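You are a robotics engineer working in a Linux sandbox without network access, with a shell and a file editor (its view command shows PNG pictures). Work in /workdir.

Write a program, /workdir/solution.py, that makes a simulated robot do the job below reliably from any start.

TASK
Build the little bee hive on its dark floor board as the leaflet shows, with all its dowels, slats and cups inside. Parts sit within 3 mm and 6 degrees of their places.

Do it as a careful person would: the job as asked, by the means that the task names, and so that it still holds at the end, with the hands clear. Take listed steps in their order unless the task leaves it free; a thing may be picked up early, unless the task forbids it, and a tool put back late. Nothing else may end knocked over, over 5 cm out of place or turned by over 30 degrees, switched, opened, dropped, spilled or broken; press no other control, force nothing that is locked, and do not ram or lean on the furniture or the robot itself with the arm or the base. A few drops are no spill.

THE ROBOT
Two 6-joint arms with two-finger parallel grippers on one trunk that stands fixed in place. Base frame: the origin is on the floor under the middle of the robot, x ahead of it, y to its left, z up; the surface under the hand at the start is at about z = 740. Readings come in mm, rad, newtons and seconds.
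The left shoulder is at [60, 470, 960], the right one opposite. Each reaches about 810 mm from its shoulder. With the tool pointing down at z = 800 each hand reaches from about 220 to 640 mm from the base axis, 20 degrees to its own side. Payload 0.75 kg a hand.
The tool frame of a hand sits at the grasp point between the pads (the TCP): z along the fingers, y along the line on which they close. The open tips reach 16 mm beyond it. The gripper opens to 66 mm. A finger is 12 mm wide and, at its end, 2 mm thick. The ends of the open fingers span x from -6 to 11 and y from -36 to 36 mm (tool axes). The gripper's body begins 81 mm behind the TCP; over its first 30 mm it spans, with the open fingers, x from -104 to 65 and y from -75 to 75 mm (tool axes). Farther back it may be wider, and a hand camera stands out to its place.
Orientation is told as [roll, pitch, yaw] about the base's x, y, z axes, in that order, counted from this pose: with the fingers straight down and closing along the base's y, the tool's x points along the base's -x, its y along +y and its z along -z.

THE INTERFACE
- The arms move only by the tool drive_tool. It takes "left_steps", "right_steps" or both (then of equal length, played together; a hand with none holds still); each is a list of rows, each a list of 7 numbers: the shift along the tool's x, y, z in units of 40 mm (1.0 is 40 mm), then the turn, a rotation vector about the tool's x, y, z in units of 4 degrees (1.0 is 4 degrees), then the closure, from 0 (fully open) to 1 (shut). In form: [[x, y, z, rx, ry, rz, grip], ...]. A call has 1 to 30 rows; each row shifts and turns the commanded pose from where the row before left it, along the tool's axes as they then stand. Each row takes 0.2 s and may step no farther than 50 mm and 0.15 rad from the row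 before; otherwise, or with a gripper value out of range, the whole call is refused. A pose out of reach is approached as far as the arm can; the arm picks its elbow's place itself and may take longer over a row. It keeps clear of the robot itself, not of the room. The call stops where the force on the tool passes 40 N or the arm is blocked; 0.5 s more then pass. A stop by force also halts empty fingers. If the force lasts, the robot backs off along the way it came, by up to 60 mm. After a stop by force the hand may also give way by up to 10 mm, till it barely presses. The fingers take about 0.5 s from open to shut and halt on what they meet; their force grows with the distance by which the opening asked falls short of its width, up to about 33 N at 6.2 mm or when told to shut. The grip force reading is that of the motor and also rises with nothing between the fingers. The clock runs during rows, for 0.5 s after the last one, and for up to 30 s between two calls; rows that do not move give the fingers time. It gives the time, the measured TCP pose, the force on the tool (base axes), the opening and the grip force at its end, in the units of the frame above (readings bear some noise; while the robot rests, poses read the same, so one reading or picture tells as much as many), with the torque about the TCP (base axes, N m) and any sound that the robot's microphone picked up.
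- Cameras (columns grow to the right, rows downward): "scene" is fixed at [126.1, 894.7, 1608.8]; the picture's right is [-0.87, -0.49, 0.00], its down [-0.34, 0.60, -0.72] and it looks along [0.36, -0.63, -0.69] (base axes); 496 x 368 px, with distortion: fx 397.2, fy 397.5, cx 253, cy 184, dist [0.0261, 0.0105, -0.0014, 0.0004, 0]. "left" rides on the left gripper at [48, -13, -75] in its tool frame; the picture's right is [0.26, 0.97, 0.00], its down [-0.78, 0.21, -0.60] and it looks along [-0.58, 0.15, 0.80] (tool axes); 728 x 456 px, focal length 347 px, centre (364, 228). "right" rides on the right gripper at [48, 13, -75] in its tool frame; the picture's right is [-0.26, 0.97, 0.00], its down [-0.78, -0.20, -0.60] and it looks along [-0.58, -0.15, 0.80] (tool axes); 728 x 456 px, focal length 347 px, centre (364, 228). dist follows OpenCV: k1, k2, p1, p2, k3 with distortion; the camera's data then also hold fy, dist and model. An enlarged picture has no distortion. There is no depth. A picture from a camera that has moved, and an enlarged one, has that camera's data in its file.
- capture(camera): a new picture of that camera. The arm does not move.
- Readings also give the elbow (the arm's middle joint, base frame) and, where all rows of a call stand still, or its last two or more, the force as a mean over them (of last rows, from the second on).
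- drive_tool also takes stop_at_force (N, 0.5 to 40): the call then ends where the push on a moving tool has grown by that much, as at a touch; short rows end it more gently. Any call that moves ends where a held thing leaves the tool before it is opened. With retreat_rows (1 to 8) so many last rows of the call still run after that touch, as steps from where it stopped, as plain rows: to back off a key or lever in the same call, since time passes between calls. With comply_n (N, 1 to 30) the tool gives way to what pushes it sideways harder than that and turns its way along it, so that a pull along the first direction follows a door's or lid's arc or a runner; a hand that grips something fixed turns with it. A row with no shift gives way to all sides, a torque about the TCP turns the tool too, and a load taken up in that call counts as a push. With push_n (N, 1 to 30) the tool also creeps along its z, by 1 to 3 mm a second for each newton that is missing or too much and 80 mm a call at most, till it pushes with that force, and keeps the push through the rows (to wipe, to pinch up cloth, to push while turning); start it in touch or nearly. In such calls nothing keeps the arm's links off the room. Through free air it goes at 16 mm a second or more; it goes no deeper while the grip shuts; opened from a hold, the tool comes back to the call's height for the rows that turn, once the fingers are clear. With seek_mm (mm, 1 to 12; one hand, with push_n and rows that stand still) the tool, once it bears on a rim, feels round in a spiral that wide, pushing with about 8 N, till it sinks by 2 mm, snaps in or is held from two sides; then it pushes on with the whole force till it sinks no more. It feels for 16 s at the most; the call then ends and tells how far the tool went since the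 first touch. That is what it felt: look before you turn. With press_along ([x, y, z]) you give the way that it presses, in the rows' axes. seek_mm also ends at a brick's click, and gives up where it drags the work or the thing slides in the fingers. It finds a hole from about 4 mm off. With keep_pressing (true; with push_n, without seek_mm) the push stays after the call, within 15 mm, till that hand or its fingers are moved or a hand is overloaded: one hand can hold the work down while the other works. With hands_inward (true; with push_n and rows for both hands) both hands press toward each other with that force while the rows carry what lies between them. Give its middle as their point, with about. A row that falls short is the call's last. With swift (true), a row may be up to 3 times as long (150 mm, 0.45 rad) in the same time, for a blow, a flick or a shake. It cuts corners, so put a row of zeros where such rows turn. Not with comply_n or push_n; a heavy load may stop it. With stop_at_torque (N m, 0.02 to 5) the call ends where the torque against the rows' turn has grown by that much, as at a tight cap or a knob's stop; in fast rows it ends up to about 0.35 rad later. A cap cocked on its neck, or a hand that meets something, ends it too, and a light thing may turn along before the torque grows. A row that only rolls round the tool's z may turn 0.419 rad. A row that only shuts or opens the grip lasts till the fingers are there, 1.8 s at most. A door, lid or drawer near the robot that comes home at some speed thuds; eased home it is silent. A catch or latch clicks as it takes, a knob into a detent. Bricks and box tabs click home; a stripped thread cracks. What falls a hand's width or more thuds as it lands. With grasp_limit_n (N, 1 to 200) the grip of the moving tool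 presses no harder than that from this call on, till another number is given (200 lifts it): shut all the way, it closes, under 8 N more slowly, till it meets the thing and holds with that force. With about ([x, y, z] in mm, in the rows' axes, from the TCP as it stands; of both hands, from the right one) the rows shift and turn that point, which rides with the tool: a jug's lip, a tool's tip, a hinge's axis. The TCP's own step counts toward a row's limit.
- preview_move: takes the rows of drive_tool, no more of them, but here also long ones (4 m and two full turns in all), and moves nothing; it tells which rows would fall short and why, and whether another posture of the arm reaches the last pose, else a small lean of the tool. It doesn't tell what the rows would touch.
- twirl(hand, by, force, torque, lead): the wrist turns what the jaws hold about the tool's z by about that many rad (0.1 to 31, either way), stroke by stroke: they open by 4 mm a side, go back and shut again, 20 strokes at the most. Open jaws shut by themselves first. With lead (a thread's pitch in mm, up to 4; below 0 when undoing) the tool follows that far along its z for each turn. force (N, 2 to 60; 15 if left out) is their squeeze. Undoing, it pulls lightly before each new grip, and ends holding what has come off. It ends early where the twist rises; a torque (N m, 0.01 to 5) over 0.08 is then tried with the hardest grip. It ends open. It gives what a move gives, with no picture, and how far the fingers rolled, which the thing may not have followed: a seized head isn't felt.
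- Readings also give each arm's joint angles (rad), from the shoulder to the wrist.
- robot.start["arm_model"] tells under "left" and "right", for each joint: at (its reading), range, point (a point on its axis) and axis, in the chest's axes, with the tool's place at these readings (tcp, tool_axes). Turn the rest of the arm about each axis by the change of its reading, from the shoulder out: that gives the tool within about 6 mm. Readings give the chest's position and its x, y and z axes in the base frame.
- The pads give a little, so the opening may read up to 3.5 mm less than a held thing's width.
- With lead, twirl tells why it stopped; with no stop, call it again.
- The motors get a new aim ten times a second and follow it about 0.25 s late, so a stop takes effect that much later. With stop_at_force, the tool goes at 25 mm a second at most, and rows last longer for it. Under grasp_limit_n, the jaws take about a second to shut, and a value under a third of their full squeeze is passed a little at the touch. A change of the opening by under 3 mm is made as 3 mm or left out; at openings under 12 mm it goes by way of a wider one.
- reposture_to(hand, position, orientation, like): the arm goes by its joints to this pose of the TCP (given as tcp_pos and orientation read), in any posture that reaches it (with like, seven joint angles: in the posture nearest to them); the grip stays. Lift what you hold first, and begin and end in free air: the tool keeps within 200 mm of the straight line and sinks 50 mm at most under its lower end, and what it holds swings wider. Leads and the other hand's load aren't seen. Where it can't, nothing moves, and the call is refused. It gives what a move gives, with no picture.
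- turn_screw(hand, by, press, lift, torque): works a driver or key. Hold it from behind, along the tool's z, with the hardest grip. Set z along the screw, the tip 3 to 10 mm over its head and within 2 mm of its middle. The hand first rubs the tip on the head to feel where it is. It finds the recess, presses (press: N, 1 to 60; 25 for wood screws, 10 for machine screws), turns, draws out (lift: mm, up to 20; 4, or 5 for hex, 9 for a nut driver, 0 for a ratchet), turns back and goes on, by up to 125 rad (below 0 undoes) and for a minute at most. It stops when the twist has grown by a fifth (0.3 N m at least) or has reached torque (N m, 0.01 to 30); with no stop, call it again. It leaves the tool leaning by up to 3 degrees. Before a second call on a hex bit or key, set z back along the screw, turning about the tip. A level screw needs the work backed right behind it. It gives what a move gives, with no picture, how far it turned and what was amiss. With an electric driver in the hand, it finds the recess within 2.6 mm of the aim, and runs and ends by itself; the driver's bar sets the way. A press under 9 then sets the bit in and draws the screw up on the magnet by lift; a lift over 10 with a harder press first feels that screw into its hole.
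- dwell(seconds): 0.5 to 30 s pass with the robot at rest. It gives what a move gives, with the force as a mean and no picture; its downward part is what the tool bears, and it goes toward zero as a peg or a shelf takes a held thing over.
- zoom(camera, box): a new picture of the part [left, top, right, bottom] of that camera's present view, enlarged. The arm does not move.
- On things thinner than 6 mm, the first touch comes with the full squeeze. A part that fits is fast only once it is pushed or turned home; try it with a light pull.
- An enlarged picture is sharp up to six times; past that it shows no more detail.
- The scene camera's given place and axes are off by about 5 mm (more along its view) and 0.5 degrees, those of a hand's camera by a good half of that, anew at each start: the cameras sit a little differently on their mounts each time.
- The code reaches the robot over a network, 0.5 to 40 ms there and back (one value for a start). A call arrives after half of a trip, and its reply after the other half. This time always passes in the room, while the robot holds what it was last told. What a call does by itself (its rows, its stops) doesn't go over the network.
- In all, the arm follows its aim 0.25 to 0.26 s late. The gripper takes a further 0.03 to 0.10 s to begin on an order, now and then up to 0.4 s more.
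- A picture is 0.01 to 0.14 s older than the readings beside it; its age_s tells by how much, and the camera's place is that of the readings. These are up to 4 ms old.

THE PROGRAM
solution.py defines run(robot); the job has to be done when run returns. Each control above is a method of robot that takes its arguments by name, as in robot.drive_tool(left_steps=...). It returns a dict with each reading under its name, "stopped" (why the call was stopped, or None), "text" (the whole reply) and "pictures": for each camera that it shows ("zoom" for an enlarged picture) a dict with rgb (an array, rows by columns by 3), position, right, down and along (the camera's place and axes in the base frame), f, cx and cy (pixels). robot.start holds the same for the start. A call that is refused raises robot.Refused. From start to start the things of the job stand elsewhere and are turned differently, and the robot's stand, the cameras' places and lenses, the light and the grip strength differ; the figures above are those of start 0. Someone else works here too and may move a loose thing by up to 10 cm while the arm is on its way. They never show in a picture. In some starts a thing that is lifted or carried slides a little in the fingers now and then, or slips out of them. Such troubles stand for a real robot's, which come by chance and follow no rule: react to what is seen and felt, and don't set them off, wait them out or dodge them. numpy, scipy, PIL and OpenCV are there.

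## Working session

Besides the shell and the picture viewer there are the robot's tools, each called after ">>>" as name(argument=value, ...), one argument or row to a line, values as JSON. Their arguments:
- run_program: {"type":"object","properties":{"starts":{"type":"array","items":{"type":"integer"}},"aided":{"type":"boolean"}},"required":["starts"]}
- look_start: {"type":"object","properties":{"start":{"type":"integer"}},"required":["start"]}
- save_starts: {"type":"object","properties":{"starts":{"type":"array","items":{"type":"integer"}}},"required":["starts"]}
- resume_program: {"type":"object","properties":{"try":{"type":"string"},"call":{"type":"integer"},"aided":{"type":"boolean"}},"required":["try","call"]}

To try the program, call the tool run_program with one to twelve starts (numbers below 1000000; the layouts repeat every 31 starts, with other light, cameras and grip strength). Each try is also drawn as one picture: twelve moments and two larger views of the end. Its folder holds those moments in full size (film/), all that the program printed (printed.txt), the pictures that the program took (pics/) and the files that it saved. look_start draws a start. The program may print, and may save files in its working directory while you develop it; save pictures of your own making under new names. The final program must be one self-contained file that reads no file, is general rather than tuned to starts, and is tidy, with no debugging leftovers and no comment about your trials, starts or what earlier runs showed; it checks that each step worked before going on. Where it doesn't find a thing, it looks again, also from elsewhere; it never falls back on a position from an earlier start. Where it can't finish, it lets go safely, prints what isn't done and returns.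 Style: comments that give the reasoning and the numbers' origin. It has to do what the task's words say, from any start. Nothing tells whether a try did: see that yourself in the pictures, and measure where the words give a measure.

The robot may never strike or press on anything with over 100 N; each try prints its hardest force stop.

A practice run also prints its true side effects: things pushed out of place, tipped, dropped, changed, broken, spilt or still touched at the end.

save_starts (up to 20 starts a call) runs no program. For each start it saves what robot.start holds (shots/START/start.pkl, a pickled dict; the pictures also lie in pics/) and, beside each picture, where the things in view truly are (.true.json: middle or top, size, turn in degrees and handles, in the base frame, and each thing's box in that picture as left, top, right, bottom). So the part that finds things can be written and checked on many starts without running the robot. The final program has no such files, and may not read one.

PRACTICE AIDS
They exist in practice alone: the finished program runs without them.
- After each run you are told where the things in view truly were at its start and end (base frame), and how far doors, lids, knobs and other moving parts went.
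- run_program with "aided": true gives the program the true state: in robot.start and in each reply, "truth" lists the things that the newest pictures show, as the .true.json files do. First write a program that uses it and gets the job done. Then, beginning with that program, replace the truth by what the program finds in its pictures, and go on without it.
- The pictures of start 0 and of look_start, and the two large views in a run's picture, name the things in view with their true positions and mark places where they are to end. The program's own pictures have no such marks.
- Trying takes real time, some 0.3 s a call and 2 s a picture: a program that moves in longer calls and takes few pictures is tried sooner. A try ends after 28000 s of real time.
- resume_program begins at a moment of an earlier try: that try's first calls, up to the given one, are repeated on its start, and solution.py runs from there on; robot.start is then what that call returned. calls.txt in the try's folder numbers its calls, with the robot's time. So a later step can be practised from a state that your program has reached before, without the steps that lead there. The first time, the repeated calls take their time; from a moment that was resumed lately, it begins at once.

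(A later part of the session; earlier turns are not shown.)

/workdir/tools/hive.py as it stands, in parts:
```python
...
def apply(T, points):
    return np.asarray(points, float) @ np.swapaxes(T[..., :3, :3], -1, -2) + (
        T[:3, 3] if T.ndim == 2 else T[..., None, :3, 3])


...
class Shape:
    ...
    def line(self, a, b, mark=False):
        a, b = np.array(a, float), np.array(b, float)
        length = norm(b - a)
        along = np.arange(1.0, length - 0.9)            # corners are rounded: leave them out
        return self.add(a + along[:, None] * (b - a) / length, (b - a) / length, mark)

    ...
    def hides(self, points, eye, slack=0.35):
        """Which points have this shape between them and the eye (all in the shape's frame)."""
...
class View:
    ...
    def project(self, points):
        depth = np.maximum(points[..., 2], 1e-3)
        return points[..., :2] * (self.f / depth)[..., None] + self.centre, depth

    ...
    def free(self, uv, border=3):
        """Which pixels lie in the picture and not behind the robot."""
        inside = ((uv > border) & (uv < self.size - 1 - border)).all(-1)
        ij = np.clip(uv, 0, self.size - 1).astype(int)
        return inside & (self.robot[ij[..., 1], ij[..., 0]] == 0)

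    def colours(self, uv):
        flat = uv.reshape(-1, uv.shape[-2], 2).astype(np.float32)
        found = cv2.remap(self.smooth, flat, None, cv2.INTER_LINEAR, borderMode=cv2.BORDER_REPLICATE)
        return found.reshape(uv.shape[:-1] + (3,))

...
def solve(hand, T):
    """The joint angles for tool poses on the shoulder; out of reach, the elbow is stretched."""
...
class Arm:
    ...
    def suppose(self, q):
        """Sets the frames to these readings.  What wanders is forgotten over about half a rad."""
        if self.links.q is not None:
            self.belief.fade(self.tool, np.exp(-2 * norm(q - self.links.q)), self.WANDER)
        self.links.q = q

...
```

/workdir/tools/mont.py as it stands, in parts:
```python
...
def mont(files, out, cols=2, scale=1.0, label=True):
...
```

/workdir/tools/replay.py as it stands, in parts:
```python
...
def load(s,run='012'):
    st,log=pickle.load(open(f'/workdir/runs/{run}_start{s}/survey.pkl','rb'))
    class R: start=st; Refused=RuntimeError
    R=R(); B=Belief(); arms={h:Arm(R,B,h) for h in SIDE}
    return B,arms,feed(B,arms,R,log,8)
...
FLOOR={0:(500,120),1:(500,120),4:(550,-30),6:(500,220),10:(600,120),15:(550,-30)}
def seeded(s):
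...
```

View /workdir/view/a.png

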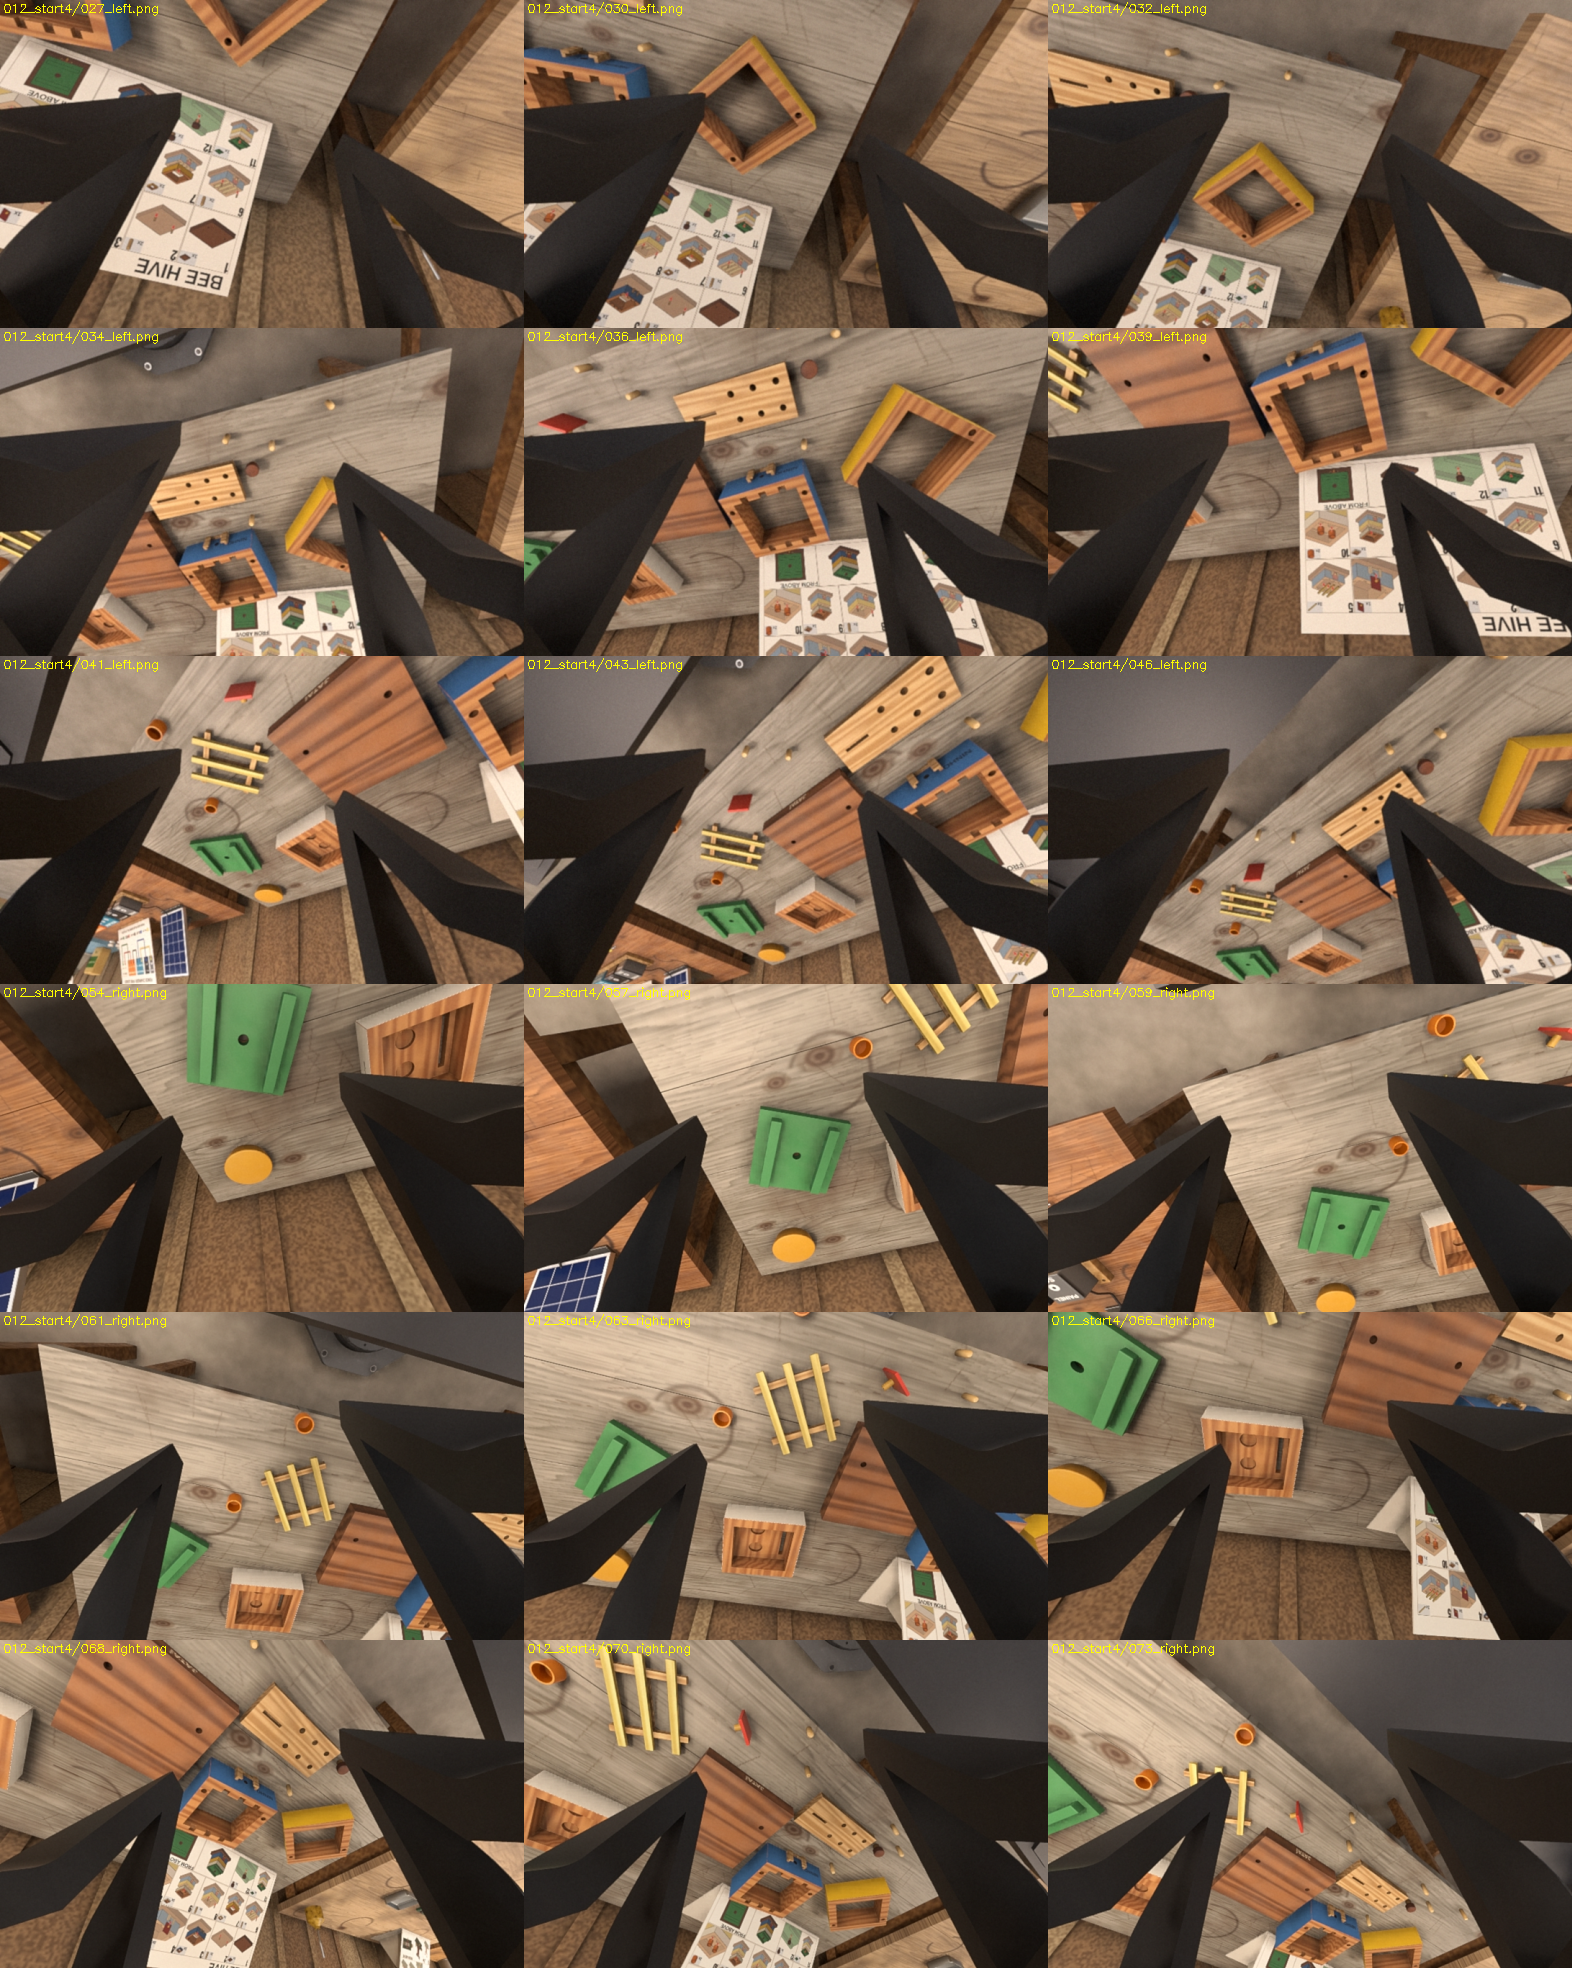

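```bash
cd /workdir; cat tools/plot.py; cat > /tmp/col.py <<'E'
import sys; sys.path.insert(0,'/workdir/tools')
from replay import *
rng=np.random.default_rng(0)
def grid(x0,x1,y0,y1,z0,z1,n=40): return rng.uniform([x0,y0,z0],[x1,y1,z1],(n,3))
def ring(r,z0,z1,n=30):
    a=rng.uniform(0,6.28,n); return np.c_[r*np.cos(a),r*np.sin(a),rng.uniform(z0,z1,n)]
def sides(h0,h1): return np.vstack([grid(80,80,-70,70,h0,h1,15),grid(-70,70,80,80,h0,h1,15),grid(-70,70,-80,-80,h0,h1,15)])
S={'nest':[('wood',grid(-35,70,64,76,60,60)),('blue',sides(8,52))],'brood':[('wood',grid(-35,70,64,76,50,50)),('yellow',sides(8,42))],
'honey':[('wood',grid(-35,70,64,76,45,45)),('white',sides(8,38))],'lid':[('green',grid(-35,35,15,70,22,22))],'floor':[('dark',grid(-100,90,-55,55,30,30))],
'tray':[('tray',grid(-8,8,-20,80,18,18))],'slat':[('bamboo',grid(-60,60,-2,2,8,8))],'dowel':[('dowel',grid(0,0,0,0,8,27,10))],'cup':[('cup',grid(-6,6,-6,6,10,20,20))],
'plate':[('red',grid(0,0,-12,12,30,44,20))],'bung':[('bung',grid(-6,6,-6,6,28,28,20))]}
out={}
for s in (0,1,4,6,10,15):
    B,arms,views,parts=seeded(s); ref={}
    for v in views:
        v.arm.suppose(v.q); Tc=v.camera.T; bk=inv(Tc)
        def sample(P,own=None):
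            uv,d=v.project(apply(bk,P)); ok=v.free(uv)&(d>50)&(d<650)
            for p in parts:
                if p is own and p.kind in('dowel','cup','plate'): continue
                b=inv(p.T); ok&=~p.shape.hides(apply(b,P),apply(b,Tc[:3,3]))
            return v.colours(uv[None])[0][ok]
        fx,fy=FLOOR[s]
        c=sample(grid(fx-240,fx+150,fy-600,fy+600,740,740,600))
        if len(c)<20: continue
        m=np.median(c,0); ref.setdefault(v.arm.hand,[]).append(m); out.setdefault('table',[]).append(np.log((c+3)/(m+3)))
        for p in parts:
            for name,P in S.get(p.kind,[]):
                c=sample(apply(p.T,P),p)
                if len(c): out.setdefault(name,[]).append(np.log((c+3)/(m+3)))
    for h,m in ref.items():
        m=np.log(np.array(m)+3); x=np.c_[m[:,0]-m[:,1],m[:,2]-m[:,1],m.mean(1)]; print(s,h,x.mean(0),x.std(0).round(3))
for k,v in out.items():
    m=np.vstack(v); x=np.c_[m[:,0]-m[:,1],m[:,2]-m[:,1],m.mean(1)]
    print(f'{k:7s}',len(x),*[np.percentile(x[:,i],[5,25,50,75,95]) for i in range(3)])
pickle.dump(out,open('/tmp/col.pkl','wb'))
E
time python3 /tmp/col.py
```

```text
import numpy as np, cv2
COL=[(200,0,0),(0,0,220),(0,150,0),(0,140,220),(180,0,180),(120,120,0)]
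def panel(series,title='',w=300,h=200,line=True):
    im=np.full((h,w,3),255,np.uint8)
    X=np.concatenate([np.asarray(s[0],float) for s in series]); Y=np.concatenate([np.asarray(s[1],float) for s in series])
    x0,x1,y0,y1=X.min(),X.max()+1e-9,Y.min(),Y.max()+1e-9
    f=lambda x,y:np.c_[40+(np.asarray(x)-x0)/(x1-x0)*(w-48),h-15-(np.asarray(y)-y0)/(y1-y0)*(h-32)].astype(np.int32)
    for y in np.linspace(y0,y1,5):
        p=f([x0,x1],[y,y]); cv2.line(im,tuple(map(int,p[0])),tuple(map(int,p[1])),(225,225,225)); cv2.putText(im,f'{y:.2f}',(0,int(p[0,1])+3),0,.35,(0,0,0))
    for k,s in enumerate(series):
        p=f(s[0],s[1])
        if line: cv2.polylines(im,[p],False,COL[k%6],1,cv2.LINE_AA)
        for a in p: cv2.circle(im,tuple(map(int,a)),1 if line else 2,COL[k%6],-1)
    cv2.putText(im,title,(40,11),0,.4,(0,0,0)); cv2.putText(im,f'{x0:.2f}',(35,h-2),0,.35,(0,0,0)); cv2.putText(im,f'{x1:.2f}',(w-45,h-2),0,.35,(0,0,0))
    return im
0 left [ 0.09 -0.16  5.22] [0.01 0.01 0.15]
0 right [ 0.13 -0.19  4.9 ] [0.01 0.01 0.09]
1 left [ 0.12 -0.16  4.87] [0.01 0.01 0.08]
1 right [ 0.14 -0.19  5.  ] [0.01 0.01 0.08]
4 left [ 0.15 -0.18  4.82] [0.02 0.01 0.15]
4 right [ 0.14 -0.19  4.93] [0.01 0.01 0.09]
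6 left [ 0.13 -0.17  4.91] [0.02 0.02 0.19]
6 right [ 0.2  -0.21  4.95] [0.01 0.01 0.09]
10 left [ 0.1  -0.15  4.95] [0.01 0.02 0.13]
10 right [ 0.13 -0.15  5.07] [0.01 0.01 0.14]
15 left [ 0.15 -0.19  4.87] [0.03 0.01 0.17]
15 right [ 0.09 -0.17  4.91] [0.01 0.01 0.11]
table   12755 [-0.04 -0.01 -0.    0.01  0.08] [-0.09 -0.01  0.01  0.02  0.04] [-0.56 -0.17 -0.    0.11  0.25]
wood    4785 [0.16 0.24 0.26 0.3  0.34] [-0.35 -0.32 -0.3  -0.27 -0.23] [-0.21 -0.09  0.01  0.11  0.27]
blue    888 [-0.58 -0.55 -0.5  -0.35  0.11] [0.03 0.41 0.47 0.5  0.53] [-0.67 -0.49 -0.38 -0.27 -0.  ]
yellow  748 [0.08 0.14 0.15 0.16 0.19] [-1.25 -1.14 -0.99 -0.82 -0.26] [-0.46 -0.34 -0.25 -0.14  0.02]
dark    1985 [0.21 0.26 0.28 0.3  0.32] [-0.27 -0.23 -0.2  -0.17 -0.11] [-0.45 -0.3  -0.18 -0.07  0.13]
bung    125 [0.27 0.3  0.33 0.35 0.37] [-0.15 -0.13 -0.1  -0.09 -0.05] [-0.55 -0.47 -0.4  -0.29 -0.22]
dowel   1908 [-0.06  0.05  0.1   0.12  0.16] [-0.32 -0.27 -0.23 -0.19 -0.13] [-0.33 -0.09  0.11  0.26  0.41]
red     594 [0.61 0.81 0.91 1.   1.06] [-0.21 -0.15 -0.11 -0.06 -0.02] [-0.87 -0.71 -0.56 -0.32 -0.1 ]
tray    1425 [-0.07  0.11  0.12  0.14  0.16] [-0.28 -0.25 -0.23 -0.21 -0.17] [0.05 0.15 0.21 0.27 0.37]
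white   838 [-0.05 -0.03 -0.02 -0.01  0.06] [-0.02  0.02  0.04  0.05  0.08] [-0.33 -0.08  0.09  0.21  0.33]
bamboo  4833 [-0.11 -0.05 -0.    0.03  0.06] [-0.46 -0.4  -0.34 -0.28 -0.1 ] [0.04 0.15 0.22 0.3  0.52]
green   1170 [-0.62 -0.59 -0.57 -0.55 -0.51] [-0.38 -0.36 -0.34 -0.32 -0.28] [-0.52 -0.31 -0.25 -0.14 -0.02]
cup     1406 [0.25 0.39 0.49 0.54 0.73] [-1.47 -0.96 -0.75 -0.57 -0.34] [-1.42 -0.75 -0.59 -0.34 -0.09]
real	0m16.330s
user	0m15.546s
sys	0m0.367s
```

```bash
cd /workdir; cat > /tmp/r.py <<'E'
import sys; sys.path.insert(0,'/workdir/tools')
from replay import *
B,arms,views,parts=seeded(4)
sl=sorted([p for p in parts if p.kind=='slat'],key=lambda p:p.T[1,3])[1]
ims=[]
def rect(v,T,z,half=90,k=3):
    v.arm.suppose(v.q); g=np.arange(-half*k,half*k)/k
    P=np.stack([*np.meshgrid(g,g),np.full((len(g),)*2,z)],-1)
    uv,d=v.project(apply(inv(v.camera.T)@T,P)); im=cv2.remap(v.rgb[:,:,::-1].copy(),uv.astype(np.float32),None,cv2.INTER_CUBIC)
    for t in range(-80,81,20):
        c=(t+half)*k; cv2.line(im,(c,0),(c,6),(255,0,0)); cv2.line(im,(0,c),(6,c),(255,0,0)); cv2.putText(im,str(t),(c-8,18),0,.35,(255,0,0)); cv2.putText(im,str(t),(8,c+3),0,.35,(255,0,0))
    return im,v.free(uv).mean(),d.mean()
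T=sl.T.copy(); T[2,3]=740
r=[rect(v,T,12) for v in views]; r=sorted([x for x in r if x[1]>.8],key=lambda x:x[2])[:3]
mont([x[0] for x in r],'view/a.png',3)
# leaflet corners
pickle.dump([(v.rgb,v.f,v.centre,(v.arm.suppose(v.q),v.camera.T)[1]) for v in views],open('/tmp/v4.pkl','wb'))
mont([views[k].rgb[:,:,::-1] for k in (2,3,7,18)],'view/b.png',2)
E
python3 /tmp/r.py
```

```text
(no output)
```

View /workdir/view/a.png

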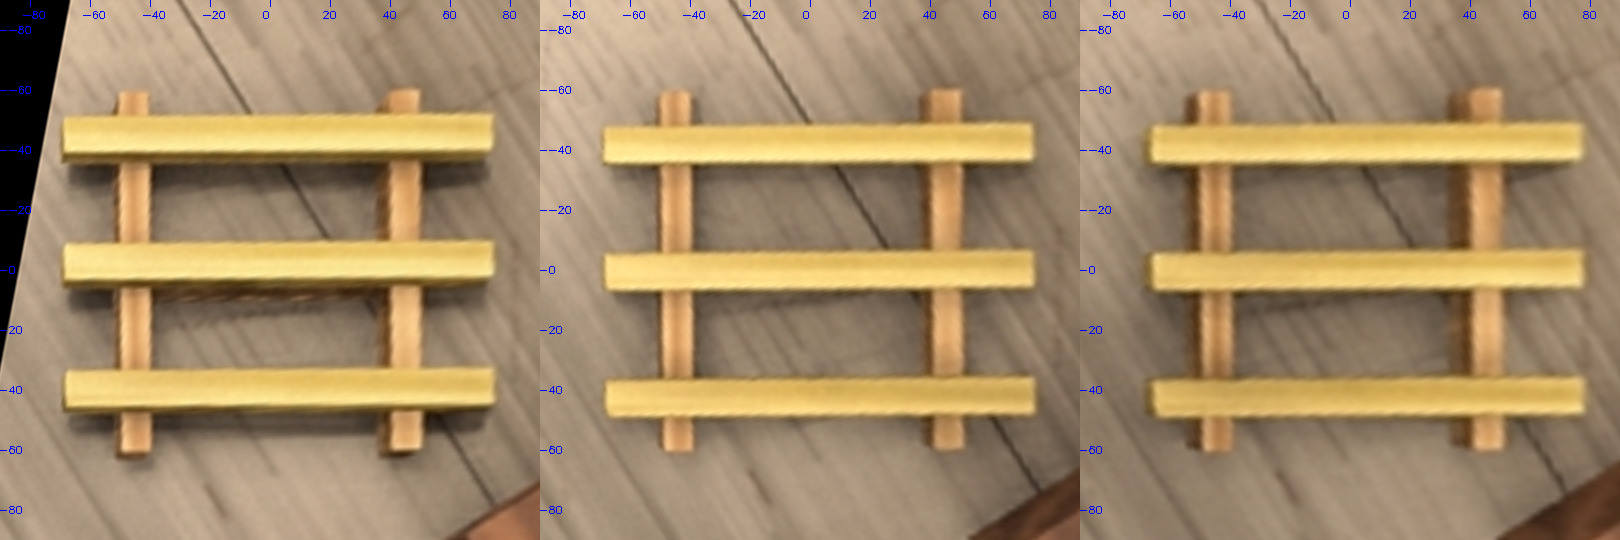

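View /workdir/view/b.png

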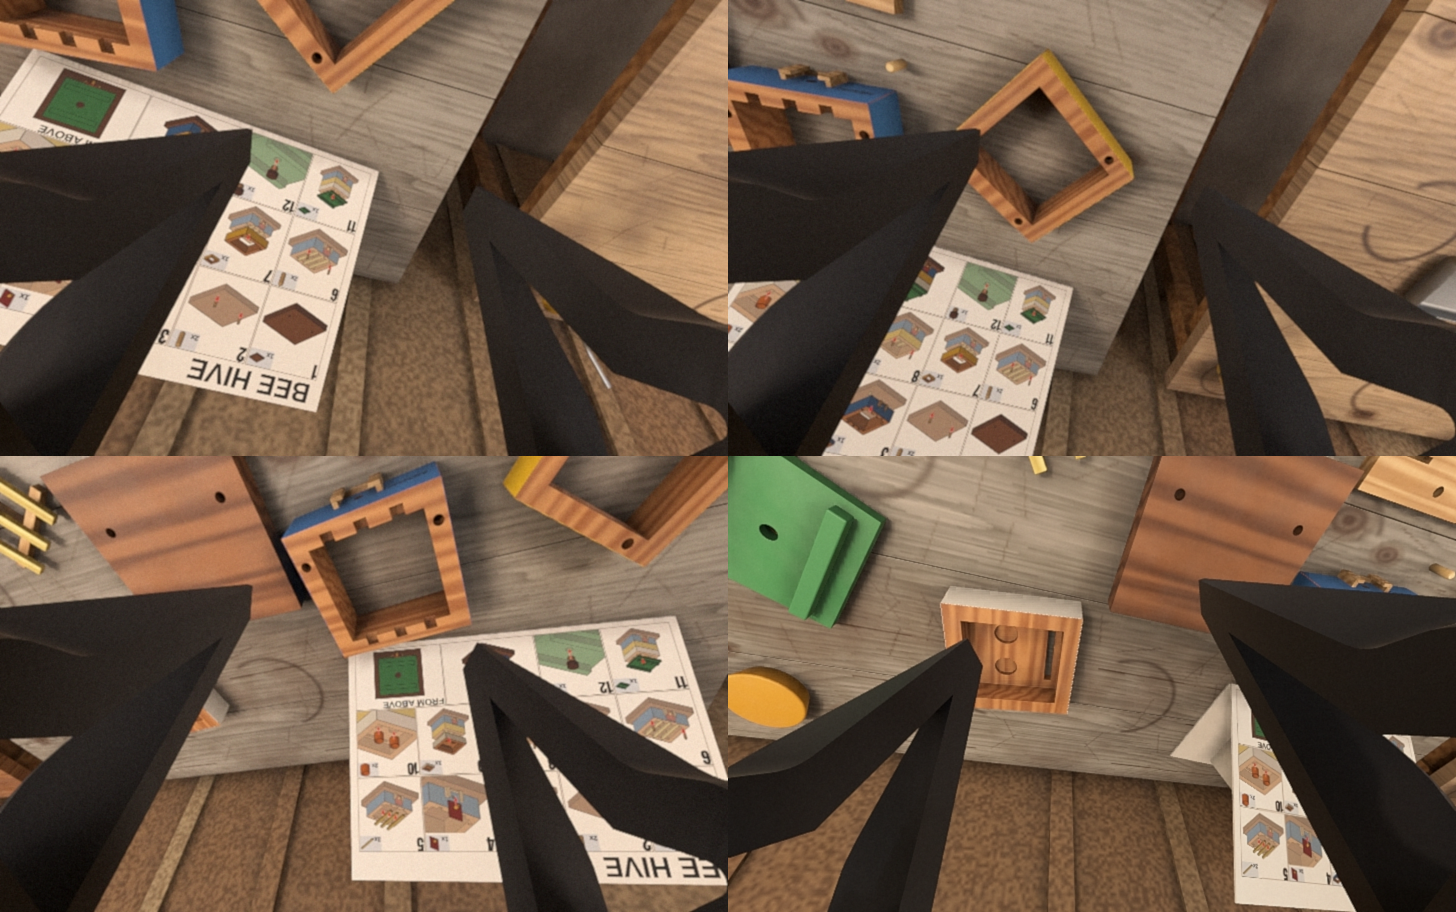

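```bash
cd /workdir; cat > /tmp/t.py <<'E'
import pickle,numpy as np
np.set_printoptions(precision=1,suppress=True)
V=pickle.load(open('/tmp/v4.pkl','rb'))
def ray(k,u,v):
    _,f,c,T=V[k]; d=T[:3,:3]@np.r_[(np.array([u,v])-c)/f,1]; return T[:3,3],d/np.linalg.norm(d)
def tri(*o):
    A=0;b=0
    for x in o:
        p,d=ray(*x); M=np.eye(3)-np.outer(d,d); A=A+M; b=b+M@p
    return np.linalg.solve(A,b)
def on(k,u,v,z=740):
    p,d=ray(k,u,v); return p+d*(z-p[2])/d[2]
FL=on(2,378,171); print('foot left',FL,on(3,345,287),on(7,677,160))
FR=on(2,25,50); print('foot right',FR,on(18,503,228))
TR=tri((7,352,423),(18,507,447)); print('top right',TR)
print('back right',on(18,443,297))
e=(FL-FR); print(np.linalg.norm(e)); e/=np.linalg.norm(e); n=np.array([e[1],-e[0],0])
for P in (TR,on(18,443,297)): print((P-FR)@n,(P-FR)@e,P[2]-740)
E
python3 /tmp/t.py
```

```text
foot left [783.  518.8 740. ] [781.2 520.  740. ] [786.1 524.5 740. ]
foot right [743.   84.7 740. ] [739.8 106.1 740. ]
top right [ 885.8   84.4 1004.8]
back right [921.7  80.4 740. ]
435.9505969220809
142.20364372819296 12.808479969513419 264.76651292613303
178.35647756038745 12.203317452384827 0.0
```

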